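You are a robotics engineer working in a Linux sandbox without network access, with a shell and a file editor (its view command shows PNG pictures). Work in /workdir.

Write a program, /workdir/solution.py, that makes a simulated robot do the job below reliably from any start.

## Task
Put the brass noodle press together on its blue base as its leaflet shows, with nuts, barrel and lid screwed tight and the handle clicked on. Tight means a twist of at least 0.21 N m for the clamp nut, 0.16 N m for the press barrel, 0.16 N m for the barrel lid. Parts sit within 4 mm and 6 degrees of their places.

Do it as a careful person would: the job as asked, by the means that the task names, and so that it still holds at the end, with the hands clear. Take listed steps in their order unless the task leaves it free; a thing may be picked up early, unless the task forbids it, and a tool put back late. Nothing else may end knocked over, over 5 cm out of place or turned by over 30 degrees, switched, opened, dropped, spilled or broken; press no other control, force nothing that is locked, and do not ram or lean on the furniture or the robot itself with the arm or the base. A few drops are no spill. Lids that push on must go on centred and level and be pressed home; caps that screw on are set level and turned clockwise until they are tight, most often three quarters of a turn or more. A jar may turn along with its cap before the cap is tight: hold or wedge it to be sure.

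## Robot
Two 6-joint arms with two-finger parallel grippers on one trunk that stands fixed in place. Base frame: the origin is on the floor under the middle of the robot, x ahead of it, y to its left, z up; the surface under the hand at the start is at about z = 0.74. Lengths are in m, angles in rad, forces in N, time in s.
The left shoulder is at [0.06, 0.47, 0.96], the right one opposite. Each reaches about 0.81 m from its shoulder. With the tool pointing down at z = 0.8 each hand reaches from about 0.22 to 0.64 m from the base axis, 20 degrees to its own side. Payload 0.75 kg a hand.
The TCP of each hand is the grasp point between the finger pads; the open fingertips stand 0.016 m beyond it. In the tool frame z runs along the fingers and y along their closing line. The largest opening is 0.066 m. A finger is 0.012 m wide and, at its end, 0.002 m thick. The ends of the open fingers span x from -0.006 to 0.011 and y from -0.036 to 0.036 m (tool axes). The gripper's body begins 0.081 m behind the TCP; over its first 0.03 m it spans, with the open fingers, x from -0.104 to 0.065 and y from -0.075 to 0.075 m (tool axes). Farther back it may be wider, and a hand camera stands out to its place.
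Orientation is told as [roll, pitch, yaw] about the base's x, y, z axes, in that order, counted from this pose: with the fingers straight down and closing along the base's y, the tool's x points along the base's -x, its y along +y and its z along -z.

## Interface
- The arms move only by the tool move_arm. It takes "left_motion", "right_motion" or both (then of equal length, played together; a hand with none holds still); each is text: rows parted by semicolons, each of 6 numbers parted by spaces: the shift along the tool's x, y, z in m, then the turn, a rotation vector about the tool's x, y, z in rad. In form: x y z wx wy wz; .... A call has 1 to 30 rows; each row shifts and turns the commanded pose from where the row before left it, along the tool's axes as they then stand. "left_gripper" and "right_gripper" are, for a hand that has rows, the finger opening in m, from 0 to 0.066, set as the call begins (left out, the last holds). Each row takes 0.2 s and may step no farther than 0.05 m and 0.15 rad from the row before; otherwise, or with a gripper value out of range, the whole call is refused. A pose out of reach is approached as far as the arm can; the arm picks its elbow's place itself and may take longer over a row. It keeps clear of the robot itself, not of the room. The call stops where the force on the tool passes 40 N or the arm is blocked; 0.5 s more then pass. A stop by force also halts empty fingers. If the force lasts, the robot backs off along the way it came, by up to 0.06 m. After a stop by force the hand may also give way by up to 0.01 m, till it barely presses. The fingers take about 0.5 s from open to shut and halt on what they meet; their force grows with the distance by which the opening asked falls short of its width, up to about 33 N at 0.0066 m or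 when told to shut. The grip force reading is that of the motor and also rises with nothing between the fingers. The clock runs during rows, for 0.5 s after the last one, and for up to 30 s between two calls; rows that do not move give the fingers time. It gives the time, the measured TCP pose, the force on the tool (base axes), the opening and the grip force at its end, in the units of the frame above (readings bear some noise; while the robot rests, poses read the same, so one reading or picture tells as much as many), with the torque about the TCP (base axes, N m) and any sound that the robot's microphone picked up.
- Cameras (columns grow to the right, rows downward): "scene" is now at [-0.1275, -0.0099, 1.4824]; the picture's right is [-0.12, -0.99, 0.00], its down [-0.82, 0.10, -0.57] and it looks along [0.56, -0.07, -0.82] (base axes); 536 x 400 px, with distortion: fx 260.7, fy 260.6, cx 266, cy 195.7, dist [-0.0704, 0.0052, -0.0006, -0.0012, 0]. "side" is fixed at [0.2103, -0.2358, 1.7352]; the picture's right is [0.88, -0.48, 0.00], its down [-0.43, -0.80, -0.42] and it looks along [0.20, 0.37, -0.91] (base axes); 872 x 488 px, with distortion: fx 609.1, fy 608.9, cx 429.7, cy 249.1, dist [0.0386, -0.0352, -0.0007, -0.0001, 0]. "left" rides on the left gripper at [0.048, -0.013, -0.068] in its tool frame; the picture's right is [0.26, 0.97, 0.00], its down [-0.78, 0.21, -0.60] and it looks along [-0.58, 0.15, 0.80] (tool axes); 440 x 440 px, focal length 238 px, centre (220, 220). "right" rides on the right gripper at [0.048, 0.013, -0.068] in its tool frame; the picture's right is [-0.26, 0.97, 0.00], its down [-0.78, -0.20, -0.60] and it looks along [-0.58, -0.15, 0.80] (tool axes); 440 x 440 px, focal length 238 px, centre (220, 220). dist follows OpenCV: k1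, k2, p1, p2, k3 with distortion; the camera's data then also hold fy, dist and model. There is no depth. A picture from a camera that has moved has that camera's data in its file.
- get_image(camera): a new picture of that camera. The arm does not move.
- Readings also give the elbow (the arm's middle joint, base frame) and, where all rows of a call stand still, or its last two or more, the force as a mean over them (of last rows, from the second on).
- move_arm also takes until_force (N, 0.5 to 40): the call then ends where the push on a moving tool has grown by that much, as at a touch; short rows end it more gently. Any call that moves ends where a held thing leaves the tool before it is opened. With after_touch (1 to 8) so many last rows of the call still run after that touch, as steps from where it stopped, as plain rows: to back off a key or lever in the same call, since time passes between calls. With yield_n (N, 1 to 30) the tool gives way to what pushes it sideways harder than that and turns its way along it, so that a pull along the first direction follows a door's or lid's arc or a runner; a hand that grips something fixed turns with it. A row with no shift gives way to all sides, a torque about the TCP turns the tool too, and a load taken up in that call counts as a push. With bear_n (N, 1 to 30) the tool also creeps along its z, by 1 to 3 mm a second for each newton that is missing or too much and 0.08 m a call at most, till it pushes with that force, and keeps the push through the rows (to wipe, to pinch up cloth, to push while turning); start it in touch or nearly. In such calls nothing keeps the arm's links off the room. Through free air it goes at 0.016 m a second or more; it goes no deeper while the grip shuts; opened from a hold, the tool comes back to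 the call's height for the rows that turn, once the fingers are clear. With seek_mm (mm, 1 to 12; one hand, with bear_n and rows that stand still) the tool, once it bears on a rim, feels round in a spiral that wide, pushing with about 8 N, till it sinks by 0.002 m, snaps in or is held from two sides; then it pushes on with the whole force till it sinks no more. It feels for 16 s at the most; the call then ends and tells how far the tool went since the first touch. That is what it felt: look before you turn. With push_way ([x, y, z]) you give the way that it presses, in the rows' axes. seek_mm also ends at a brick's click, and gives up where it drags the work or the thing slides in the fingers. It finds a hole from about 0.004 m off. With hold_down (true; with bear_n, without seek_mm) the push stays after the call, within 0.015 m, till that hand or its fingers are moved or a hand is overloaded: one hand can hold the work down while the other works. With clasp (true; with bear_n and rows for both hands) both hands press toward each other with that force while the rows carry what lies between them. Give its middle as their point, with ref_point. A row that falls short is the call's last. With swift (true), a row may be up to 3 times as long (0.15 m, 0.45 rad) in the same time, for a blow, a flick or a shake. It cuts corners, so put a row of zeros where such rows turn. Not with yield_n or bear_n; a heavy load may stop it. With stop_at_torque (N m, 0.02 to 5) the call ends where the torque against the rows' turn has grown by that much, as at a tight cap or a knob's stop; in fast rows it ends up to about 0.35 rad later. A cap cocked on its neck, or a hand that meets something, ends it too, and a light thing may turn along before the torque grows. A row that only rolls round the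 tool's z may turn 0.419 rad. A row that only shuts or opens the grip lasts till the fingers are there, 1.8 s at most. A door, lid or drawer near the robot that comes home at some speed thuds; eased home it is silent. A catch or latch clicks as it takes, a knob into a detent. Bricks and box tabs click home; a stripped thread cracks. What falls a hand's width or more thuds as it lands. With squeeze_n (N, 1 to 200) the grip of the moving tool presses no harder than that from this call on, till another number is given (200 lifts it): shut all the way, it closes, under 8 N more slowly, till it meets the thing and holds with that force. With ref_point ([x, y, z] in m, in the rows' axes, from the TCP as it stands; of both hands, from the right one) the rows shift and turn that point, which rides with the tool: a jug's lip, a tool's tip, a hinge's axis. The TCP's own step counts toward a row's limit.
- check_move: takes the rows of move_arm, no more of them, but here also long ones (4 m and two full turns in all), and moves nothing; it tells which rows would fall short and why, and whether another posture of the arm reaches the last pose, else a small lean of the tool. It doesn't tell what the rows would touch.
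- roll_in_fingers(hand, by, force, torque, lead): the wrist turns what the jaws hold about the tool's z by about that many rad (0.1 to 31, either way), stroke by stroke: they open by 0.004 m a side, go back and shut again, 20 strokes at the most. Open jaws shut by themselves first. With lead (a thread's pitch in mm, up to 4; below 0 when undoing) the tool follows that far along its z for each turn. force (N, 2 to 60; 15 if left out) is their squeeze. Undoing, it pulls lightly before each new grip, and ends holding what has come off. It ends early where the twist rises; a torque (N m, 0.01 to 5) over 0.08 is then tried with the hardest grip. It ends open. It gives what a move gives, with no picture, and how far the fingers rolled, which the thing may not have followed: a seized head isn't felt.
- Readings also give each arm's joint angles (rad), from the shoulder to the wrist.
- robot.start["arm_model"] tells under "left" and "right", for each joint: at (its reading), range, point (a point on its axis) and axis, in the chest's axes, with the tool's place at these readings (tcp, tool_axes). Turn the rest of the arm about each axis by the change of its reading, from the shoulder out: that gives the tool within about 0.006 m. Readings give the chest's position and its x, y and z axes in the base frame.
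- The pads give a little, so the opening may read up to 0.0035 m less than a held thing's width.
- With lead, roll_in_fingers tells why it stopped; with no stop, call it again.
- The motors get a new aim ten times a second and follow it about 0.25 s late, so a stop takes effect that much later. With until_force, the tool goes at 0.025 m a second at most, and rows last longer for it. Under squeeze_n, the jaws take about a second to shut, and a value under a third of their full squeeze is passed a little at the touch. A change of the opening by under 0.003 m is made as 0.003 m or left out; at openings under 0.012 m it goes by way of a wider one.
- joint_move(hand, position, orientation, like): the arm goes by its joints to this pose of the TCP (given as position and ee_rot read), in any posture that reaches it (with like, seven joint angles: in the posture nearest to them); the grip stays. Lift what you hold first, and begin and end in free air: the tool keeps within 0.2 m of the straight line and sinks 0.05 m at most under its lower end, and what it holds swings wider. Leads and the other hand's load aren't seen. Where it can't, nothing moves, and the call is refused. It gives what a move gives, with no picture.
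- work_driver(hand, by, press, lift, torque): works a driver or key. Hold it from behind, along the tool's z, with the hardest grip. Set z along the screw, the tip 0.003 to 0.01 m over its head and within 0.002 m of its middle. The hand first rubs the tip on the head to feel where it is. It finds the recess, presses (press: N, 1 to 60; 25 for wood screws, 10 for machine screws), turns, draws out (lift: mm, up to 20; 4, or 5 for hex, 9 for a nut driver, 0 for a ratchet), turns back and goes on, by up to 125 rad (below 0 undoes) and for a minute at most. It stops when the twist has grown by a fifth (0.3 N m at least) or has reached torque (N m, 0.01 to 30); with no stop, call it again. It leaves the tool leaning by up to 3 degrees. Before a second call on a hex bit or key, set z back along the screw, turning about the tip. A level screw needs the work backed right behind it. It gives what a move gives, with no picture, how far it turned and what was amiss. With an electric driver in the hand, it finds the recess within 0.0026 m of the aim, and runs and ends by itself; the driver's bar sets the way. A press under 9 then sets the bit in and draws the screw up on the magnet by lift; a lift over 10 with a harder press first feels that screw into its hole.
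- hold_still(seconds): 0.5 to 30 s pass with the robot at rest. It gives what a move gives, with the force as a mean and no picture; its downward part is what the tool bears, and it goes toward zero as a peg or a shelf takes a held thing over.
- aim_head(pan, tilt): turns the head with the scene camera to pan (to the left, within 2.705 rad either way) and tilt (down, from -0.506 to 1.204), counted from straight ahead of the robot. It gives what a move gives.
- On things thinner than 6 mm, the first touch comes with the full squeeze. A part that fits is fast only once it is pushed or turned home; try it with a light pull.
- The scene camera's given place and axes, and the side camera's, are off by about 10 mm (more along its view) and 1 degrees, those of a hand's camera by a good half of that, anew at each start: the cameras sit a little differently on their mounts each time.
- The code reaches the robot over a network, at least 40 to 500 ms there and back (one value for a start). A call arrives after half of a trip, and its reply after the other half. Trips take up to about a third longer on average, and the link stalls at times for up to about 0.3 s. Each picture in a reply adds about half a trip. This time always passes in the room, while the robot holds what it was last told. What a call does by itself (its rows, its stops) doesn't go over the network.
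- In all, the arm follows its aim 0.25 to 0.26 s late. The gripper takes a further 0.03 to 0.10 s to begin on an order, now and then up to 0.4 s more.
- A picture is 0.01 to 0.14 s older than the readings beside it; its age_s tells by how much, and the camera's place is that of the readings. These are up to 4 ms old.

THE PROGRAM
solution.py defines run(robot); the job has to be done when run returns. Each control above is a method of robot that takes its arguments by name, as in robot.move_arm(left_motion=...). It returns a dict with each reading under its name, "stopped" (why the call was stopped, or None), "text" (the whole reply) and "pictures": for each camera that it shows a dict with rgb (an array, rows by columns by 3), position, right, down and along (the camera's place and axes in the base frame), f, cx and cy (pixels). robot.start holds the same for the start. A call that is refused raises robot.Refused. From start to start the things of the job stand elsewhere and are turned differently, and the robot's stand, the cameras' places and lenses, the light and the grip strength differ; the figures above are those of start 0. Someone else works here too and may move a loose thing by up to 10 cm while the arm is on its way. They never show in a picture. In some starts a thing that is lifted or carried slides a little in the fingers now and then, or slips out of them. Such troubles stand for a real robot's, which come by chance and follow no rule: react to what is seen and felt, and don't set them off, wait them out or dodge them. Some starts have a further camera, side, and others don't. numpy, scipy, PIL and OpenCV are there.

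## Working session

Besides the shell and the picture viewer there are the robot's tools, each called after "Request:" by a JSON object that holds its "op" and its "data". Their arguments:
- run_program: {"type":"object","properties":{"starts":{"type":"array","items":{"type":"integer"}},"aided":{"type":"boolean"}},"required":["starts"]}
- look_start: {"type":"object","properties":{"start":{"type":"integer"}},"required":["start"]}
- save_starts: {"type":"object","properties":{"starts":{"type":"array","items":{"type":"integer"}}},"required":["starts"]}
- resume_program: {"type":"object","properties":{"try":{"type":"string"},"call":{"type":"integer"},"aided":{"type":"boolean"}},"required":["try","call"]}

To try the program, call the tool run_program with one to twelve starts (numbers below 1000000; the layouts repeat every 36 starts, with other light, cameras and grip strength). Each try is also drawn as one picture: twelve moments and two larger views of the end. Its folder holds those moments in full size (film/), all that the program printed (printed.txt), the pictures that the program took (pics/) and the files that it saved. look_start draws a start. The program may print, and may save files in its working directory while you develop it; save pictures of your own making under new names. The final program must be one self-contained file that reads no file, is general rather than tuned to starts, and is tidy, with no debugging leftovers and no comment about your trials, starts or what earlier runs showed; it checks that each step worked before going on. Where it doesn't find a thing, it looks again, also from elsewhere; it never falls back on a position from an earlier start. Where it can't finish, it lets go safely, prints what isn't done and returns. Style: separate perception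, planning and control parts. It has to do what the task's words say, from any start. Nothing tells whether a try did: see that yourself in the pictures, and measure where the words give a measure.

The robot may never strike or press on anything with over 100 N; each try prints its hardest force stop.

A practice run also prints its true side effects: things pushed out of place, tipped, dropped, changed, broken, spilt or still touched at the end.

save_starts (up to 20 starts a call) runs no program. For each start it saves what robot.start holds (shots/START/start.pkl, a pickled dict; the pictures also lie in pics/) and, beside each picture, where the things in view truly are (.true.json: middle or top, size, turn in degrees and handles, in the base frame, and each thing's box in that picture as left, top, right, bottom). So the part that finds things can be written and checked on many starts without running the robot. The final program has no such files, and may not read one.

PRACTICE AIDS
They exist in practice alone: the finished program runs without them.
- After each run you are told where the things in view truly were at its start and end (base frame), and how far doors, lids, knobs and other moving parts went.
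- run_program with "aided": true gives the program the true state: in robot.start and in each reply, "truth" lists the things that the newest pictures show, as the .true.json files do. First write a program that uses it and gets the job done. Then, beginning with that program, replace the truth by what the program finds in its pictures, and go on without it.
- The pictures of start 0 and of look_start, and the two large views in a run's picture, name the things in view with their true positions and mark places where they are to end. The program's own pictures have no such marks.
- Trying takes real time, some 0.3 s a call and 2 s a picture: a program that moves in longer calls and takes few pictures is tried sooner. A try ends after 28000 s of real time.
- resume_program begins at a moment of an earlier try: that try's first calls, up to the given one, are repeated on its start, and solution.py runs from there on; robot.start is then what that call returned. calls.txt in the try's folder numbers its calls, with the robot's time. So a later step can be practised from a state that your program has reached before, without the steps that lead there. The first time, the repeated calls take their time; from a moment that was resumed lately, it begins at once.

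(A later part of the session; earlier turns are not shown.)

```bash
cd /workdir && wc -l src/*.py && ls runs | tail -20 && cat tools/build.sh && cat exp/full.py && cat tools/dev.py
```

```text
  189 src/a_geometry.py
  216 src/b_shapes.py
  385 src/c_vision.py
  230 src/c_w_find.py
  373 src/d_plan.py
  146 src/e_control.py
  309 src/f_handling.py
  171 src/g_job.py
 2019 total
009_start22
010_start17
011_start21
012_start21
013_start21
014_start16
014_start20
014_start27
015_start37
015_start38
015_start39
015_start41
015_start43
015_start47
015_start50
015_start54
015_start58
015_start60
015_start62
015_start71
#!/bin/bash
# usage: build.sh [experiment file]  -> solution.py with dev harness ; build.sh final -> clean
cd /workdir
if [ "$1" = final ]; then cat src/*.py > solution.py; else cat src/*.py tools/dev.py $@ > solution.py; fi
python3 -c "import ast;ast.parse(open('solution.py').read())"
REPLAY = ()
def trace(job, r):
    W = job.world; depth = [0]
    def brief(x):
        if isinstance(x, (Thing, Arm, HandModel)): return x.name
        if isinstance(x, Move): return 'move(%s %s c%.1f tilt%.0f%s)' % (x.start.thing.name, x.hand.name, x.cost, angle_between(x.start.stance(x.hand, x.grasp).tool[:3, 2], -UP) / DEG, '' if not x.goal else ' ->seat' if x.goal.seat else ' ->%s %s' % (x.goal.T[:2, 3].round(3), 'up' if is_upright(x.goal.T) else 'lying'))
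        if isinstance(x, float): return '%.4g' % x
        return ''
    def state(arm, part=None):
        h = arm.name; t = job.fitter.held_by(arm) or part; s = 'w%.1f F%s M%.2f' % (arm.opening / MM, np.round(r.last[h + '_contact_force']).astype(int), r.last[h + '_torque'][2])
        if t and t.known and W['base'].known:
            T = inverse(W['base'].pose()) @ t.pose(); s += ' %s%s lean%s' % (t.name, (T[:3, 3] / MM).round(1), (T[:2, 2] / DEG).round(1))
        return s
    def wrap_(obj, name):
        f = getattr(obj, name)
        def g(*a, **k):
            arm = next((x for x in a if isinstance(x, Arm)), None); part = next((x for x in a if isinstance(x, Thing)), None)
            log('%d t%.0f' % (r.n, r.last['time_s']), ' ' * depth[0] + name, *filter(None, map(brief, a)), state(arm, part) if arm and name in ('_wiggle', 'let_go') else ''); depth[0] += 1; t0 = _time.process_time()
            try: out = f(*a, **k)
            except Trouble as e: log('%d' % r.n, ' ' * depth[0], 'TROUBLE in', name, e, state(arm, part) if arm else ''); raise
            finally: depth[0] -= 1
            if name == '_turn': log('      turned %.0f' % (len(out[0]) * TURN_STEP / DEG), 'RESISTED' * bool(out[1]))
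            elif arm and name in ('insert', '_pass_gate', '_wiggle', 'inspect', 'click_home', 'put_down'): log('      after', name, state(arm, part))
            if name in ('survey', 'find_missing') and _time.process_time() - t0 > .5: log('      things', '; '.join('%s %s%s' % (t.name, t.shape.middle(t.pose()).round(3), '' if is_upright(t.pose()) else 'L') for t in W.known()), 'cpu %.0f' % (_time.process_time() - t0))
            return out
        setattr(obj, name, g)
    for n in ('survey', 'find_missing', 'fit', 'find_on_press', 'clear_hands'): wrap_(job, n)
    for n in ('pick', 'put_down', 'insert', '_pass_gate', '_wiggle', '_turn', 'screw_home', '_back_off', 'click_home', 'inspect', 'let_go', 'approach'): wrap_(job.fitter, n)
    follow = job.finder.follow
    def f2(view):
        c0 = view.camera.copy(); before = {t: t.local.copy() for t in job.finder.parts()}; follow(view); d = twist_between(c0, view.camera); s = ''
        for t, L in before.items():
            e = twist_between(L, t.local)
            if t.seen > 40 or t.missed or t.held: s += ' %s%s%.2f' % (t.name[:2] + t.name[3:][-1:] * (t.kind == 'nut'), '!MISSED' if t.missed else '*' if t.held else ':', t.match) + ('(%.1fmm %.1fdeg)' % (norm(e[3:]) / MM, norm(e[:3]) / DEG) if norm(e[3:]) > 1.5 * MM or norm(e[:3]) > 2 * DEG else '')
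        log('%d        look %s %.1fdeg %.1fmm%s' % (r.n, view.hand.name[0], norm(d[:3]) / DEG, norm(d[3:]) / MM, s))
        if OVERLAY: cv2.imwrite(OVERLAY + 'ov%04d.jpg' % r.n, overlay(W, view))
    job.finder.follow = f2
OVERLAY = './'
def run(robot):
    global LOG
    LOG = open('dev.txt', 'w'); r = DevRobot(robot, *REPLAY); job = Job(r); trace(job, r); job.run(); log('END', r.n, r.last['time_s'], 'cpu', _time.process_time())


# ---- development harness (not part of the final program) ----
import pickle as _pickle, glob as _glob, time as _time, os as _os


def load_log(folder, pictures=True):
    """The recorded calls of a try, with pictures."""
    f = open(folder + '/log.pkl', 'rb'); first = _pickle.load(f)
    if isinstance(first, tuple): start, calls = first[:2]
    else:
        start, calls = first, []
        while True:
            try: calls.append(_pickle.load(f))
            except EOFError: break
    if pictures:
        for name, kw, reply in calls: decode(reply)
    return start, calls


def decode(reply):
    for cam, pic in (reply.get('pictures') or {}).items():
        if 'png' in pic: pic['rgb'] = cv2.imdecode(pic.pop('png'), 1)
    return reply


LOG = None
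def log(*a):
    if LOG: print(*a, file=LOG, flush=True)


class DevRobot:
    def __init__(self, robot, replay=None, upto=0):
        self.robot = robot; self.n = 0; self.queue = []; self.last = None
        self.Refused = robot.Refused if robot else RuntimeError
        if replay:
            self.start, calls = load_log(replay, False); self.queue = calls[:upto] if upto else calls
        else: self.start = robot.start
        self.file = open('log.pkl', 'wb') if robot else None
        self.keep(dict(self.start)); self.last = self.start

    def keep(self, what):
        if self.file: _pickle.dump(what, self.file); self.file.flush()

    def __getattr__(self, name):
        def call(**kw):
            if self.queue:
                n, k, reply = self.queue.pop(0); self.keep((n, k, reply)); reply = decode(reply)
                if n != name: raise SystemExit(f'replay mismatch at call {self.n+1}: {n} was {name}')
            elif self.robot is None: raise SystemExit('end of log')
            else:
                reply = dict(getattr(self.robot, name)(**kw)); keep = dict(reply)
                if reply.get('pictures'):
                    keep['pictures'] = {c: {**{k: v for k, v in p.items() if k != 'rgb'}, 'png': cv2.imencode('.png', np.asarray(p['rgb']))[1]} for c, p in reply['pictures'].items()}
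                self.keep((name, kw, keep))
            self.n += 1
            if 'time_s' in reply and name != 'get_image': self.last = reply
            for l in reply['text'].split('\n'):
                k = l.split(':')[0]
                if (k not in reply or isinstance(reply[k], str)) and 'mean force' not in k and l != 'taken': log(f'   !! [{self.n}] {l[:200]}')
            return reply
        return call


def overlay(world, view, things=None, z=1):
    im = cv2.resize(view.rgb[..., ::-1], None, fx=z, fy=z, interpolation=cv2.INTER_CUBIC)
    im = (255 * (im / 255.) ** .8).astype(np.uint8)
    for t in things or world.known():
        e = world.visible_edges(view, t.shape, t.pose(), t)
        if not len(e): continue
        loc = moved_edges(inverse(view.camera), e); uv, n, _ = view.trace(loc[:, :3], loc[:, 3:6])
        k = view.sees(uv) & (loc[:, 2] > .02)
        if not k.any(): continue
        _, w = view.match(uv[k], n[k], 1.)
        for u, ww in zip(uv[k], w):
            cv2.circle(im, tuple(np.round(((u + .5) * z - .5) * 8).astype(int)), 5, (0, 255, 0) if ww > .3 else (0, 0, 255), -1, cv2.LINE_AA, 3)
    return im


np.set_printoptions(precision=4, suppress=True, linewidth=200)
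TRUE_NAMES = {'base': 'press base', 'dish': 'enamel dish', 'bridge': 'press bridge', 'die': 'pierced die', 'barrel': 'press barrel', 'plunger': 'plunger', 'lid': 'barrel lid', 'handle': 'cross handle'}


def true_poses(things):
    """name -> pose, from a truth list."""
    out = {}; back = {v: k for k, v in TRUE_NAMES.items()}; back.update({'pot stand': 'stand', 'press leaflet': 'leaflet', 'flame spreader': 'spreader', 'filler cap': 'cap', 'wick knob': 'knob'})
    for t in things:
        n = back.get(t['name'])
        if t['name'] == 'clamp nut': n = 'nut 2' if 'nut 1' in out else 'nut 1'
        if n is None: continue
        R = rot_z(t['yaw'] * DEG) @ rot_y(t['tilt'] * DEG)
        out[n] = pose(R, np.array(t['centre']) - R[:, 2] * t['size'][2] / 2)
        if t['tilt'] < 3 and t['foot_top_z'][0] < .7415: out[n][2, 3] = TABLE
    return out


def shot(n):
    import json
    start = _pickle.load(open('/workdir/shots/%d/start.pkl' % n, 'rb')); things = []
    for f in _glob.glob('/workdir/shots/%d/pics/*.true.json' % n):
        d = json.load(open(f))
        for t in (d if isinstance(d, list) else d['things']):
            if not any(u['name'] == t['name'] and norm(np.array(u['centre']) - t['centre']) < .005 for u in things): things.append(t)
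    return start, true_poses(things)
```

```bash
cd /workdir && cat src/a_geometry.py src/b_shapes.py
```

```text
import contextlib
import copy
import functools
import itertools

import cv2
import numpy as np

MM = 1e-3
DEG = np.pi / 180
TABLE = 0.74
UP = np.array([0.0, 0.0, 1.0])
HANDS = ("left", "right")


class Trouble(Exception):
    """A step did not work as planned."""


# ======================================================================================
# Geometry and kinematics
# ======================================================================================

def rot(vector):
    return cv2.Rodrigues(np.asarray(vector, float))[0]


def rotvec(R):
    return cv2.Rodrigues(np.ascontiguousarray(R))[0].ravel()


def rot_x(a):
    c, s = np.cos(a), np.sin(a)
    return np.array([[1.0, 0, 0], [0, c, -s], [0, s, c]])


def rot_y(a):
    c, s = np.cos(a), np.sin(a)
    return np.array([[c, 0, s], [0, 1.0, 0], [-s, 0, c]])


def rot_z(a):
    c, s = np.cos(a), np.sin(a)
    return np.array([[c, -s, 0], [s, c, 0], [0, 0, 1.0]])


def pose(R=None, p=(0, 0, 0)):
    T = np.eye(4)
    if R is not None:
        T[:3, :3] = R
    T[:3, 3] = p
    return T


def inverse(T):
    return pose(T[:3, :3].T, -T[:3, :3].T @ T[:3, 3])


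def apply(T, points):
    return np.asarray(points) @ T[:3, :3].T + T[:3, 3]


def shifted(T, by):
    return pose(T[:3, :3], T[:3, 3] + by)


def raised(T, by):
    return shifted(T, UP * by)


def spun(T, angle):
    """A pose turned about its own z."""
    return T @ pose(rot_z(angle))


def levelled(T):
    return pose(turn_onto(T[:3, 2], UP) @ T[:3, :3], T[:3, 3])


def is_upright(T):
    return T[2, 2] > 0.7


def nudged(T, twist):
    """T turned about its own origin and shifted, both in its parent's axes."""
    return pose(rot(twist[:3]) @ T[:3, :3], T[:3, 3] + twist[3:])


def twist_between(A, B):
    return np.r_[rotvec(B[:3, :3] @ A[:3, :3].T), B[:3, 3] - A[:3, 3]]


def unit(v):
    return v / (np.linalg.norm(v, axis=-1, keepdims=True) + 1e-12)


def norm(v):
    return float(np.linalg.norm(v))


def angle_between(a, b):
    return float(np.arccos(np.clip(unit(a) @ unit(b), -1, 1)))


def turn_onto(a, b):
    """The least rotation that takes direction a onto direction b."""
    return rot(unit(np.cross(a, b)) * angle_between(a, b))


def wrap(angle, period=2 * np.pi):
    return (angle + period / 2) % period - period / 2


def heading(v):
    return float(np.arctan2(v[1], v[0]))


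def orthonormal(M):
    u, _, vt = np.linalg.svd(M)
    return u @ vt


TOOL_DOWN = np.diag([-1.0, 1.0, -1.0])
SHOULDER = {"left": np.array([0.06, 0.47, 0.96]), "right": np.array([0.06, -0.47, 0.96])}
MIRROR = {"left": -1.0, "right": 1.0}
UPPER_ARM, UPPER_ARM_BEND, FOREARM, HAND_LENGTH = np.hypot(0.3, 0.06), np.arctan2(0.06, 0.3), 0.3, 0.2
JOINT_LOW = np.array([-3.0, -1.7, 0.38, -2.6, 0.25, -2.98])
JOINT_HIGH = np.array([3.0, 1.19, 2.9, 2.6, 2.15, 2.98])
OPEN = 0.066
TIP = 0.016


def read_pose(reply, hand):
    roll, pitch, yaw = reply[hand + "_ee_rot"]
    return pose(rot_z(yaw) @ rot_y(pitch) @ rot_x(roll) @ TOOL_DOWN, reply[hand + "_position"])


def arm_links(hand, q):
    """Elbow, wrist and tool pose for six joint angles."""
    m = MIRROR[hand]
    R = rot_z(m * q[0])
    elbow = SHOULDER[hand] + (R @ rot_y(q[1] + UPPER_ARM_BEND))[:, 2] * UPPER_ARM
    R = R @ rot_y(q[1] + q[2])
    wrist = elbow + R[:, 2] * FOREARM
    R = R @ rot_z(m * q[3]) @ rot_y(q[4]) @ rot_z(m * q[5])
    return elbow, wrist, pose(R, wrist + R[:, 2] * HAND_LENGTH)


def forward(hand, q):
    return arm_links(hand, q)[2]


def joints_for(hand, T):
    """Joint angles for a tool pose; beyond reach they are those of the stretched arm."""
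    m = MIRROR[hand]
    w = T[:3, 3] - HAND_LENGTH * T[:3, 2] - SHOULDER[hand]
    d = norm(w)
    lean = np.arctan2(np.hypot(w[0], w[1]), w[2])
    upper = lean - np.arccos(np.clip((UPPER_ARM ** 2 + d * d - FOREARM ** 2) / (2 * UPPER_ARM * d), -1, 1))
    fore = lean + np.arccos(np.clip((FOREARM ** 2 + d * d - UPPER_ARM ** 2) / (2 * FOREARM * d), -1, 1))
    M = (rot_z(heading(w)) @ rot_y(fore)).T @ T[:3, :3]
    return np.array([m * heading(w), upper - UPPER_ARM_BEND, fore - upper + UPPER_ARM_BEND,
                     m * np.arctan2(M[1, 2], M[0, 2]), np.arccos(np.clip(M[2, 2], -1, 1)),
                     m * np.arctan2(M[2, 1], -M[2, 0])])


def within_limits(q, margin=0.0):
    return bool(np.all(q > JOINT_LOW + margin) and np.all(q < JOINT_HIGH - margin))


def gravity_levers(q):
    """Levers of the arm's weight about the shoulder and the elbow."""
    hand = np.sin(q[1] + q[2] + q[4] * np.cos(q[3])) * HAND_LENGTH
    elbow = np.sin(q[1] + q[2]) * FOREARM + 0.5 * hand
    return np.sin(q[1] + UPPER_ARM_BEND) * UPPER_ARM + 0.6 * elbow, elbow


def straight_path(hand, start, goal, step=0.03, turn=0.1):
    """Joint angles along a straight tool path, with the last joint turning evenly."""
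    A, B = forward(hand, start), forward(hand, goal)
    swing = angle_between(A[:3, 2], B[:3, 2]) + np.abs(goal - start) @ [0.7, 0, 0, 0.4, 0, 1]
    count = int(np.ceil(max(norm(B[:3, 3] - A[:3, 3]) / step, swing / turn, 1)))
    path = []
    for t in np.arange(1, count) / count:
        axis = A[:3, 2] * (1 - t) + B[:3, 2] * t
        q = joints_for(hand, pose(turn_onto(A[:3, 2], axis) @ A[:3, :3], A[:3, 3] * (1 - t) + B[:3, 3] * t))
        q[5] = start[5] * (1 - t) + goal[5] * t
        path.append(q)
    return path + [goal]


# ======================================================================================
# Perception: shapes of the things (sizes in mm, origin under the middle, z up)
# ======================================================================================

def slab_interval(origin, ray, low, high):
    ray = np.where(np.abs(ray) < 1e-9, 1e-9, ray)
    a, b = (low - origin) / ray, (high - origin) / ray
    return np.minimum(a, b), np.maximum(a, b)


def cylinder_interval(origin, ray, radius):
    a = (ray[:, :2] ** 2).sum(1) + 1e-12
    b = (origin[:, :2] * ray[:, :2]).sum(1)
    disc = b * b - a * ((origin[:, :2] ** 2).sum(1) - radius ** 2)
    root = np.sqrt(np.maximum(disc, 0))
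    return np.where(disc > 0, (-b - root) / a, 9.0), np.where(disc > 0, (-b + root) / a, -9.0)


class Solid:
    """A tube, or a box if `size` holds two half widths; it runs from z0 to z1 in `frame`."""

    def __init__(self, z0, z1, size, bore=0.0, x=0.0, frame=None, outline=1.0):
        self.z0, self.z1, self.bore = z0 * MM, z1 * MM, bore * MM
        self.size = np.asarray(size) * MM
        self.round = self.size.ndim == 0
        self.frame = pose(p=(x * MM, 0, 0)) if frame is None else frame
        self.back = inverse(self.frame)
        self.outline = outline if self.round else 0.0

    def hides(self, points, eye, skin=0.25 * MM):
        origin = apply(self.back, points)
        ray = apply(self.back, eye) - origin
        spans = [slab_interval(origin[:, 2], ray[:, 2], self.z0 + skin, self.z1 - skin)]
        if self.round:
            spans.append(cylinder_interval(origin, ray, self.size - skin))
        else:
            spans += [slab_interval(origin[:, i], ray[:, i], skin - self.size[i], self.size[i] - skin)
                      for i in (0, 1)]
        enter = np.maximum(np.max([s[0] for s in spans], 0), 0)
        leave = np.minimum(np.min([s[1] for s in spans], 0), 1)
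        hit = enter < leave
        if self.bore:
            bore_in, bore_out = cylinder_interval(origin, ray, self.bore + skin)
            hit &= (bore_in > enter) | (bore_out < leave)
        return hit

    def distance(self, points):
        p = apply(self.back, points)
        along = np.maximum(self.z0 - p[:, 2], p[:, 2] - self.z1)
        if self.round:
            radial = np.hypot(p[:, 0], p[:, 1])
            gaps = [along, np.maximum(radial - self.size, (self.bore or -1) - radial)]
        else:
            gaps = [along, np.abs(p[:, 0]) - self.size[0], np.abs(p[:, 1]) - self.size[1]]
        return np.linalg.norm(np.maximum(gaps, 0), axis=0) + np.minimum(np.max(gaps, 0), 0)

    def silhouette(self, eye):
        e = apply(self.back, eye)
        spread = np.arccos(min(1.0, self.size / max(np.hypot(e[0], e[1]), 1e-6)))
        sides = []
        for a in (heading(e) - spread, heading(e) + spread):
            x, y = self.size / MM * np.cos(a), self.size / MM * np.sin(a)
            sides.append(line((x, y, self.z0 / MM), (x, y, self.z1 / MM), self.outline))
        return moved_edges(self.frame, np.vstack(sides))


def line(a, b, weight=1.0, spacing=4.0):
    """Edge samples: rows of point, tangent as long as the sample, weight."""
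    a, b = np.array(a, float), np.array(b, float)
    n = int(np.clip(norm(b - a) / spacing, 4, 28))
    t = (np.arange(n)[:, None] + 0.5) / n
    return np.c_[(a + (b - a) * t) * MM, np.tile((b - a) / n * MM, (n, 1)), np.full(n, weight)]


def circle(z, radius, weight=1.0, x=0.0):
    n = int(np.clip(2.5 * radius, 16, 56))
    a = (np.arange(n) + 0.5) * 2 * np.pi / n
    points = np.c_[x + radius * np.cos(a), radius * np.sin(a), np.full(n, z)]
    return np.c_[points * MM, np.c_[-np.sin(a), np.cos(a), 0 * a] * 2 * np.pi * radius / n * MM, np.full(n, weight)]


def rectangle(z, half_x, half_y, weight=1.0):
    corners = [(half_x, half_y, z), (-half_x, half_y, z), (-half_x, -half_y, z), (half_x, -half_y, z)]
    return np.vstack([line(corners[i - 1], corners[i], weight) for i in range(4)])


def moved_edges(T, edges):
    return np.c_[apply(T, edges[:, :3]), edges[:, 3:6] @ T[:3, :3].T, edges[:, 6]]


class Shape:
    """Solids, edges and a patch of known tint. `period` is the turn after which it looks the same (0: any)."""

    def __init__(self, solids, edges, tint, patches, radius, height, period=0.0, bulk=None):
        self.solids, self.bulk, self.fixed_edges = solids, bulk or solids, np.vstack(edges)
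        self.tint, self.patch = tint, np.vstack(patches)[:, :3]
        self.radius, self.height, self.period = radius * MM, height * MM, period

    def middle(self, T):
        return apply(T, (0, 0, self.height / 2))

    def outline(self, T):
        return apply(T, self.fixed_edges[:, :3])

    def edges(self, eye):
        return np.vstack([self.fixed_edges] + [s.silhouette(eye) for s in self.solids if s.outline])

    def hides(self, points, eye):
        return np.any([s.hides(points, eye) for s in self.solids], 0)

    def distance(self, points):
        return np.min([s.distance(points) for s in self.bulk], 0)


POST_X = 78.0
HANDLE_BAR = pose(rot_y(np.pi / 2), (0, 0, 20 * MM))
LEAFLET_FACE = pose(rot_x(61 * DEG), (0, -21 * MM, 133.5 * MM))
SHAPES = {
    "base": Shape(
        [Solid(5.5, 15, (99.5, 61.5)), Solid(15, 19.5, 56.7, 53, outline=0)]
        + [Solid(15, 84.7, 8.2, x=x) for x in (-POST_X, POST_X)]
        + [Solid(84.7, 108, 3.9, x=x, outline=0.6) for x in (-POST_X, POST_X)],
        [rectangle(15, 99.5, 61.5), rectangle(6, 99.7, 61.7, 0.5), circle(18, 52.9, 0.6), circle(15, 56.7, 0.4)]
        + [circle(z, r, w, x) for x in (-POST_X, POST_X)
           for z, r, w in ((84.7, 8.3, 1), (15, 8.2, 0.4), (109.2, 3.0, 0.7))],
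        "blue", [rectangle(15, 91, 53)], 118, 109, np.pi),
    "dish": Shape(
        [Solid(0, 30, 51.5, 49.5, outline=0.4)],
        [circle(29.5, 52.0), circle(1, 51.2, 0.4)],
        "grey", [circle(3, 25), circle(16, 49)], 52, 30),
    "bridge": Shape(
        [Solid(0, 9, (95, 29), 15), Solid(9, 16.7, 25.3, 21.2, outline=0)],
        [rectangle(9, 95, 29), rectangle(0, 95, 29, 0.4), circle(9, 4.45, 1, -POST_X), circle(9, 4.45, 1, POST_X),
         circle(9, 14.9), circle(15.3, 21.2, 0.6), circle(16.7, 25.3, 0.6), circle(9, 25.3, 0.4)],
        "grey", [rectangle(9, 66, 22)], 99, 17, np.pi),
    "nut": Shape(
        [Solid(0, 15, 14.7, outline=0.5)],
        [circle(15, 14.75), circle(15, 3.8), circle(0, 14.75, 0.4)],
        "grey", [circle(15, 9.5)], 15, 15),
    "die": Shape(
        [Solid(0, 14.8, 20.4, outline=0.6)],
        [circle(16, 18.9, 0.7), circle(14.8, 20.4), circle(1, 20.3, 0.5)],
        "brass", [circle(16, 8), circle(16, 15)], 20.5, 16),
    "barrel": Shape(
        [Solid(0, 18.6, 29.7, 26, outline=0.7), Solid(10, 18.6, 29.7, 18.2, outline=0), Solid(18.6, 94.5, 22.2, 18.2)],
        [circle(0, 29.7, 0.6), circle(18.6, 29.8), circle(18.6, 22.2, 0.6), circle(94.5, 22.2), circle(94, 18.2)],
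        "brass", [circle(18.7, 26), circle(40, 22.3), circle(70, 22.3)], 30, 95),
    "plunger": Shape(
        [Solid(0, 13.5, 17.2, outline=0.6), Solid(13.5, 125.5, 5.4)],
        [circle(13.5, 17.0), circle(1, 17.2, 0.5), circle(126, 4.5, 0.7)],
        "brass", [circle(13.5, 11.5), circle(7, 17.3)], 17.5, 126),
    "lid": Shape(
        [Solid(0, 19, 27.8, 6, outline=0.5)],
        [circle(19, 27.9), circle(19, 6.0), circle(0, 27.9, 0.5)],
        "brass", [circle(19, 13), circle(19, 23)], 28, 19),
    "handle": Shape(
        [Solid(0, 25.2, 14, outline=0.6), Solid(-55, 55, 7.5, frame=HANDLE_BAR)],
        [circle(28, 11.0), circle(25.2, 14.0, 0.7), circle(0, 13.9, 0.4)]
        + [moved_edges(HANDLE_BAR, circle(z, 7.0, 0.6)) for z in (-55, 55)],
        "brass", [circle(28, 6)], 55, 28, np.pi),
    "leaflet": Shape(
        [Solid(-70, 0, (210, 150), frame=LEAFLET_FACE)],
        [moved_edges(LEAFLET_FACE, rectangle(0, 210, 150))],
        "grey", [moved_edges(LEAFLET_FACE, line((-190, -138, 0), (190, -138, 0)))], 270, 265, 2 * np.pi),
    "stand": Shape(
        [Solid(122, 130.5, 97, 76, outline=0)], [circle(130.5, 97), circle(130.5, 76)],
        "grey", [circle(130.5, 87)], 97, 143, bulk=[Solid(0, 143, 97)]),
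    "spreader": Shape(
        [Solid(0, 12, 28, outline=0), Solid(12, 29, 6)], [circle(12, 28), circle(29, 6, 0.6)],
        "grey", [circle(12, 14)], 29, 29),
    "cap": Shape([Solid(0, 16, 14.5, outline=0.5)], [circle(16.5, 13.3), circle(0, 14.7, 0.4)], "brass", [circle(16, 7)], 15, 16),
    "knob": Shape([Solid(0, 18, 13.3, outline=0.5)], [circle(18.5, 13), circle(0, 13.3, 0.4)], "red", [circle(18, 7)], 14, 18),
}


PINCH = np.array([0.0035, 0.0, 0.0125])


def finger_edges(opening):
    """The outline of both fingers as the hand's camera sees it, in tool axes."""
    y, edges = opening / 2 / MM, []
    for s in (-1, 1):
        edges += [line((-17.3, s * (y + 4.5), -30), (-0.9, s * y, 15), spacing=3),
                  line((0.1, s * y, 16), (7.7, s * y, 16), spacing=3),
                  line((8.9, s * (y + 3.4), 15), (15.9, s * (y + 17.6), -19), spacing=3)]
    return np.vstack(edges)


def finger_points(opening, side):
    """Points on one finger, in tool axes."""
    z = np.array([16, 11, 5, -2, -10, -19, -29, -40, -51, -62, -73])
    low, high, inner, outer = (np.interp(-z, (-16, 19, 57), v)
                               for v in ((-1, -14, -28), (9, 16, 23), (0, 3.5, 7), (3, 17.5, 29)))
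    return np.vstack([np.c_[x, side * (y + opening / 2 / MM), z]
                      for x in (low, (low + high) / 2, high) for y in (inner, outer)]) * MM


def box_points(*spans, spacing=17):
    axes = [np.linspace(low, high, int((high - low) / spacing) + 2) for low, high in spans]
    points = np.stack(np.meshgrid(*axes), -1).reshape(-1, 3)
    return points[np.any((points == points.min(0)) | (points == points.max(0)), 1)] * MM


GRIPPER_BODY = np.vstack([box_points((-30, 18), (-76, 76), (-103, -78)),
                          box_points((-40, 24), (-24, 24), (-210, -100), spacing=25),
                          box_points((32, 65), (-22, 22), (-93, -75)),
                          box_points((-115, -60), (-22, 22), (-142, -98), spacing=23)])


def gripper_points(opening):
    """Points on the gripper in tool axes, and the room that each needs."""
    fingers = np.vstack([finger_points(opening, side) for side in (-1, 1)])
    room = np.r_[np.interp(fingers[:, 2], (-0.06, TIP), (4 * MM, 0.5 * MM)), np.full(len(GRIPPER_BODY), 7 * MM)]
    return np.vstack([fingers, GRIPPER_BODY]), room
```

```bash
cd /workdir && cat src/c_vision.py
```

```text
# ======================================================================================
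# Perception: pictures, and an estimate of where hands and things truly are
# ======================================================================================

EDGE_LEVEL = 0.035
OPPONENT_COLOURS = np.array([[0.33, 0.34, 0.33], [0.8, -0.8, 0], [0.4, 0.4, -0.8]], np.float32)


def sample(image, uv, method=cv2.INTER_LINEAR):
    """Image values at pixel positions of any array shape."""
    flat = np.asarray(uv, np.float32).reshape(-1, 2)
    grid = np.zeros((-(-max(len(flat), 1) // 1024) * 1024, 2), np.float32)
    grid[:len(flat)] = flat
    values = cv2.remap(image, grid.reshape(-1, 1024, 2), None, method)
    return values.reshape(len(grid), -1)[:len(flat)].reshape(uv.shape[:-1] + image.shape[2:])


def edge_tensor(rgb):
    """Per pixel, the products xx, 2xy, yy of colour gradients relative to the brightness."""
    smooth = cv2.GaussianBlur(rgb.astype(np.float32), (0, 0), 0.7)
    level = cv2.GaussianBlur(smooth.mean(2), (0, 0), 3)[..., None] + 25
    colours = smooth @ OPPONENT_COLOURS.T
    gx, gy = cv2.Scharr(colours, -1, 1, 0) / 32 / level, cv2.Scharr(colours, -1, 0, 1) / 32 / level
    return np.dstack([(gx * gx).sum(2), 2 * (gx * gy).sum(2), (gy * gy).sum(2)])


def across(tensor, normal):
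    """Squared edge strength across the given normals."""
    nx, ny = normal[..., 0], normal[..., 1]
    return np.maximum(tensor[..., 0] * nx * nx + tensor[..., 1] * nx * ny + tensor[..., 2] * ny * ny, 0)


class View:
    """One picture with its camera."""

    def __init__(self, picture):
        self.rgb = np.asarray(picture["rgb"])
        self.camera = pose(orthonormal(np.c_[picture["right"], picture["down"], picture["along"]]), picture["position"])
        self.focal = picture["f"]
        self.centre = np.array([picture["cx"], picture["cy"]]) - 0.5
        self.distortion = picture.get("dist")
        self.tensor = edge_tensor(self.rgb)
        self.soft_tensor = cv2.GaussianBlur(self.tensor, (0, 0), 0.9)
        self.usable = np.zeros(self.rgb.shape[:2], np.uint8)
        self.usable[3:-3, 3:-3] = 1
        self.hand = self.joints = None

    def pixels(self, local):
        ray = local[..., :2] / np.maximum(local[..., 2:], 1e-3)
        if self.distortion is not None:
            r2 = np.minimum((ray * ray).sum(-1, keepdims=True), 3.0)
            ray = ray * (1 + self.distortion[0] * r2 + self.distortion[1] * r2 * r2)
        return np.clip(ray * self.focal + self.centre, -9999, 9999)

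    def project(self, points):
        return self.pixels(apply(inverse(self.camera), points))

    def sees(self, uv):
        return sample(self.usable, uv, cv2.INTER_NEAREST) > 0

    def trace(self, points, tangents):
        """Pixels, normals and lengths of edge samples given in the camera's axes."""
        uv = self.pixels(points)
        along = (self.pixels(points + tangents * 0.05) - uv) * 20
        return uv, unit(along[..., ::-1] * (-1, 1)), np.linalg.norm(along, axis=-1)

    def mask(self, points):
        """Leaves out the part of the picture that a convex body covers."""
        local = apply(inverse(self.camera), points)
        local = local[local[:, 2] > 3 * MM]
        if len(local) > 2:
            hull = cv2.convexHull(np.round(self.pixels(local)).astype(np.int32))
            cv2.fillConvexPoly(self.usable, hull, 0)
            cv2.polylines(self.usable, [hull], True, 0, 7)

    def match(self, uv, normals, spread):
        """For each edge sample, the offset to the likeliest edge in the picture and its weight."""
        offsets = np.linspace(-1, 1, 21 if spread < 1.6 else 41) * max(2.5, 2.5 * spread)
        tensor = sample(self.tensor, uv[:, None] + normals[:, None] * offsets[:, None], cv2.INTER_CUBIC)
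        power = across(tensor, normals[:, None])
        level = np.sqrt(power)
        left, middle, right = level[:, :-2], level[:, 1:-1], level[:, 2:]
        odds = ((middle >= left) & (middle > right)) * middle ** 2 / (middle ** 2 + EDGE_LEVEL ** 2)
        odds = odds * np.exp(-0.5 * (offsets[1:-1] / spread) ** 2)
        best = (np.arange(len(uv)), odds.argmax(1))
        fine = (left - right)[best] / (2 * (left - 2 * middle + right)[best] - 1e-9)
        offset = offsets[1:-1][best[1]] + np.clip(fine, -0.5, 0.5) * (offsets[1] - offsets[0])
        return offset, odds[best] ** 2 / (odds.sum(1) + 0.1)

    def support(self, edges, shifts):
        """How well the picture bears out edges at each of many shifts: the sum and its greatest possible value."""
        back = inverse(self.camera)
        local = moved_edges(back, edges)
        _, normals, lengths = self.trace(local[:, :3], local[:, 3:6])
        uv = self.pixels(local[None, :, :3] + (shifts @ back[:3, :3].T)[:, None])
        tensor = sample(self.soft_tensor, uv)
        power = across(tensor, normals)
        power = np.maximum(power - 1.5 * (tensor[..., 0] + tensor[..., 2] - power), 0)
        weights = self.sees(uv) * (np.minimum(lengths, 6) * edges[:, 6])
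        return (weights * power / (power + EDGE_LEVEL ** 2)).sum(1), weights.sum(1)


class Thing:
    """A thing's pose, kept relative to the table, a hand or another thing."""

    def __init__(self, name, block):
        self.name, self.kind, self.block = name, name.split()[0], block
        self.shape = SHAPES[self.kind]
        self.parent, self.local = None, None
        self.match = self.seen = 0.0
        self.missed = False

    @property
    def known(self):
        return self.local is not None and (self.parent is None or self.parent.known)

    @property
    def held(self):
        return isinstance(self.parent, HandModel)

    def pose(self, change=None):
        local = self.local if change is None else nudged(self.local, change[self.block])
        return local if self.parent is None else self.parent.pose(change) @ local

    def unknowns(self):
        own = list(range(self.block.start, self.block.stop))
        return own + (self.parent.unknowns() if self.parent else [])

    @property
    def place(self):
        return self.pose()[:3, 3]


class HandModel:
    """How a hand and its camera truly lie, given what the motors read.

    Its values: joint offsets (6), give of shoulder and elbow under the arm's weight (2), pose of the
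    arm's foot (6), what these leave unexplained near the present posture (6), the camera's mount (6).
    """
    known = True
    LOCAL = slice(14, 20)
    LOCAL_SPREAD = np.r_[[0.25 * DEG] * 3, [1.2 * MM] * 3]
    SPREAD = np.r_[np.array([0.5, 0.8, 0.8, 1.5, 1.8, 3.5]) * DEG, 0.012, 0.02, 0.4 * DEG, 0.4 * DEG, 1e-5,
                   6 * MM, 4 * MM, 5 * MM, LOCAL_SPREAD, [0.5 * DEG] * 3, [7 * MM] * 3]

    def __init__(self, hand, start, block):
        self.name, self.block = hand, block
        self.values = np.zeros(len(self.SPREAD))
        self.joints = self.seen_at = joints_for(hand, read_pose(start, hand))
        self.opening = start[hand + "_width"]
        self.given_mount = inverse(read_pose(start, hand)) @ View(start["pictures"][hand]).camera

    def _values(self, change):
        return self.values if change is None else self.values + change[self.block]

    def true_pose(self, joints, change=None):
        v = self._values(change)
        q = joints + v[:6]
        q[1:3] += v[6:8] * gravity_levers(joints)
        foot = SHOULDER[self.name]
        T = pose(rot(v[8:11]), foot + v[11:14]) @ shifted(forward(self.name, q), -foot)
        return nudged(T, v[self.LOCAL])

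    def joints_to_reach(self, T, rounds=3):
        aim = T
        for _ in range(rounds):
            aim = nudged(aim, twist_between(self.true_pose(joints_for(self.name, aim)), T))
        return joints_for(self.name, aim)

    def pose(self, change=None):
        return self.true_pose(self.joints, change)

    def mount(self, change=None):
        return nudged(self.given_mount, self._values(change)[20:])

    def camera(self, change=None):
        return self.pose(change) @ self.mount(change)

    def unknowns(self):
        return list(range(self.block.start, self.block.stop))


def on_table_spread(shift, turn=0.0, rise=0.0):
    return np.maximum([0, 0, turn, shift, shift, rise], 1e-4)


class World:
    """One Kalman filter over both hand models and the poses of all things, fed by edges in pictures."""

    def __init__(self, start, names):
        size = len(HandModel.SPREAD)
        self.hands = {h: HandModel(h, start, slice(i * size, (i + 1) * size)) for i, h in enumerate(HANDS)}
        self.things = {n: Thing(n, slice(2 * size + 6 * i, 2 * size + 6 * i + 6))
                       for i, n in enumerate(names)}
        self.cov = np.diag(np.r_[HandModel.SPREAD, HandModel.SPREAD, np.zeros(6 * len(names))] ** 2)
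        self.table = None

    def __getitem__(self, name):
        return self.things[name]

    def known(self):
        return [t for t in self.things.values() if t.known]

    def put(self, thing, T, spread, parent=None):
        """Starts a thing's estimate anew at world pose T; `spread` is in its parent's axes."""
        thing.parent, thing.missed = parent, False
        thing.local = T.copy() if parent is None else inverse(parent.pose()) @ T
        self.cov[thing.block, :] = self.cov[:, thing.block] = 0
        self.loosen(thing, spread)

    def loosen(self, thing, spread):
        self.cov[thing.block, thing.block] += np.diag(np.asarray(spread) ** 2)

    def jacobian(self, function, unknowns):
        base, J = function(None), np.zeros((6, len(self.cov)))
        for i in set(unknowns):
            change = np.zeros(len(self.cov))
            change[i] = 1e-4
            J[:, i] = twist_between(base, function(change)) / 1e-4
        return J

    def _age(self, hand):
        """What was learnt near the last posture fades as the arm moves on."""
        keep = np.exp(-0.01 - (norm((hand.joints - hand.seen_at) * (1, 1, 1, 1, 1, 0.4)) / 0.8))
        local = slice(hand.block.start + hand.LOCAL.start, hand.block.start + hand.LOCAL.stop)
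        hand.values[hand.LOCAL] *= keep
        self.cov[local, :] *= keep
        self.cov[:, local] *= keep
        self.cov[local, local] += np.diag((1 - keep ** 2) * hand.LOCAL_SPREAD ** 2)
        hand.seen_at = hand.joints

    def _solve(self, info, pull, change):
        gain = np.linalg.solve(np.eye(len(info)) + self.cov @ info, self.cov)
        return gain @ (pull + info @ change), (gain + gain.T) / 2

    def _accept(self, change, cov):
        for hand in self.hands.values():
            hand.values = hand.values + change[hand.block]
        for thing in self.known():
            thing.local = nudged(thing.local, change[thing.block])
        self.cov = cov

    def view_from(self, hand, picture):
        self._age(hand)
        view = View(picture)
        view.camera, view.hand, view.joints = hand.camera(), hand, hand.joints
        for side in (-1, 1):
            view.mask(apply(hand.pose(), finger_points(hand.opening, side)))
        return view

    def refit(self, views, things):
        """Fits things and cameras to earlier pictures once more."""
        for view in views:
            now, view.hand.joints = view.hand.joints, view.joints
            self._age(view.hand)
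            self.update(view, things)
            view.hand.joints = now

    def hidden(self, view, points, skip=None, change=None):
        """Which points lie behind known things."""
        hidden = np.zeros(len(points), bool)
        for other in self.known():
            if other is not skip and len(points):
                back = inverse(other.pose(change))
                eye, there = apply(back, view.camera[:3, 3]), apply(back, points)
                off_ray = np.linalg.norm(np.cross(unit(there - eye), eye), axis=1)
                if off_ray.min() < np.hypot(other.shape.radius, other.shape.height):
                    hidden |= other.shape.hides(there, eye)
        return hidden

    def visible_edges(self, view, shape, T, skip=None, change=None):
        """The edges of a shape at pose T that neither it nor other known things hide, in world axes."""
        eye = apply(inverse(T), view.camera[:3, 3])
        edges = shape.edges(eye)
        edges = moved_edges(T, edges[~shape.hides(edges[:, :3], eye)])
        return edges[~self.hidden(view, edges[:, :3], skip, change)]

    @staticmethod
    def _edge_equations(view, edges, origin, spread):
        """Normal equations for the twist of edges about `origin`, their match and their length in view."""
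        back = inverse(view.camera)
        local = moved_edges(back, edges)
        uv, normals, lengths = view.trace(local[:, :3], local[:, 3:6])
        keep = view.sees(uv) & (local[:, 2] > 0.02)
        if keep.sum() < 6:
            return np.zeros((6, 6)), np.zeros(6), 0.0, 0.0
        local, edges, uv, normals = local[keep], edges[keep], uv[keep], normals[keep]
        offset, match = view.match(uv, normals, spread)
        slope = np.c_[normals, -(normals * local[:, :2]).sum(1) / local[:, 2]] * view.focal / local[:, 2:3]
        slope = slope @ back[:3, :3]
        J = np.c_[np.cross(edges[:, :3] - origin, slope), slope]
        share = np.minimum(lengths[keep], 6) * edges[:, 6]
        weights = match * share / 4 / spread ** 2
        return J.T @ (J * weights[:, None]), J.T @ (weights * offset), match @ share / share.sum(), share.sum()

    def _fit(self, view, things, change, spreads):
        hand = view.hand
        camera_twist = self.jacobian(hand.camera, hand.unknowns())
        twists = {}
        for thing in things:
            lever = np.eye(6)
            lever[3:, :3] = np.cross(thing.place - hand.camera()[:3, 3], np.eye(3))
            twists[thing] = self.jacobian(thing.pose, thing.unknowns()) - lever @ camera_twist
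        for spread in spreads:
            view.camera = hand.camera(change)
            info, pull = np.zeros_like(self.cov), np.zeros(len(self.cov))
            for thing in things:
                T = thing.pose(change)
                edges = self.visible_edges(view, thing.shape, T, thing, change)
                H, b, thing.match, thing.seen = self._edge_equations(view, edges, T[:3, 3], spread)
                info += twists[thing].T @ H @ twists[thing]
                pull += twists[thing].T @ b
            change, cov = self._solve(info, pull, change)
        return change, cov

    def update(self, view, things, guesses=(), spread=3.0, least=0.3):
        """Fits things to a picture, starting from `guesses` (thing, pose); returns those that matched."""
        start = np.zeros(len(self.cov))
        for thing, T in guesses:
            parent = np.eye(4) if thing.parent is None else thing.parent.pose(start)
            start[thing.block] = twist_between(thing.local, inverse(parent) @ T)
        spreads = np.r_[np.geomspace(spread, 1.0, 3 + int(2 * spread)), 1.0]
        things = list(things)
        while things:
            change, cov = self._fit(view, things, start, spreads)
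            good = [t for t in things if t.match > least and t.seen > 25]
            if all(t in good or t.seen == 0 for t in things):
                self._accept(change, cov)
                things = good
                break
            things = good
        view.camera = view.hand.camera()
        return things

    def calibrate_mount(self, hand, views):
        """Finds where the camera sits on its hand from the outline of the open fingers."""
        edges = finger_edges(hand.opening)
        local = moved_edges(inverse(hand.mount()), edges)
        uv, normals, _ = views[0].trace(local[:, :3], local[:, 3:6])
        middles = np.repeat([half.mean(0) for half in np.split(uv, 2)], len(uv) // 2, 0)
        normals *= np.sign(((uv - middles) * normals).sum(1))[:, None]
        steps = np.arange(-20, 21) * MM
        shifts = np.stack(np.meshgrid(steps[7:-7], steps[7:-7], steps[::2]), -1).reshape(-1, 3)
        uv = views[0].pixels(local[None, :, :3] - shifts[:, None])
        score = 0
        for view in views:
            light = np.log(cv2.GaussianBlur(view.rgb.astype(np.float32).max(2), (0, 0), 1.5) + 15)
            outside, inside = (sample(light, np.clip(uv + side * normals, 0, len(light) - 1)) for side in (3, -3))
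            score = score + np.clip(outside - inside, 0, 0.6).sum(1)
        change = np.zeros(len(self.cov))
        change[hand.block][23:] = hand.mount()[:3, :3] @ shifts[score.argmax()]
        twist = -self.jacobian(hand.mount, hand.unknowns())
        for spread in (4, 3, 2, 1.5, 1, 1, 1):
            H, b, match = np.zeros((6, 6)), np.zeros(6), 0.0
            for view in views:
                view.camera = hand.mount(change)
                dH, db, dmatch, _ = self._edge_equations(view, edges, view.camera[:3, 3], spread)
                H, b, match = H + dH * 4 / len(views), b + db * 4 / len(views), match + dmatch / len(views)
            change, cov = self._solve(twist.T @ H @ twist, twist.T @ b, change)
        self._accept(change, cov)
        return match

    def search(self, views, shape, T, reach, turn=0.0, skip=None, frame=None):
        """The score and pose that fit best near T, shifted in the xy plane of `frame` and turned about its z."""
        frame = pose(p=shape.middle(T)) if frame is None else frame
        step = max(1.6 * min(norm(v.camera[:3, 3] - frame[:3, 3]) / v.focal for v in views), reach / 32)
        steps = np.arange(-int(reach / step) - 1, int(reach / step) + 2) * step
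        shifts = np.stack(np.meshgrid(steps, steps, [0.0]), -1).reshape(-1, 3) @ frame[:3, :3].T
        count = min(int(turn * max(shape.radius, shape.height / 2) / step / 1.3), 12)
        best = (-1.0, T)
        for angle in np.linspace(-turn, turn, 2 * count + 1) if count else [0.0]:
            turned = spun(frame, angle) @ inverse(frame) @ T
            found, possible = 0.0, 0.0
            for view in views:
                edges = self.visible_edges(view, shape, turned, skip)
                if len(edges):
                    stride = 1 + len(edges) // 150
                    a, b = view.support(edges[::stride], shifts)
                    found, possible = found + a * stride, possible + b * stride
            score = found / (possible + np.max(possible) * 0.1 + 20)
            if np.max(score) > best[0]:
                best = (float(np.max(score)), shifted(turned, shifts[np.argmax(score)]))
        return best
```

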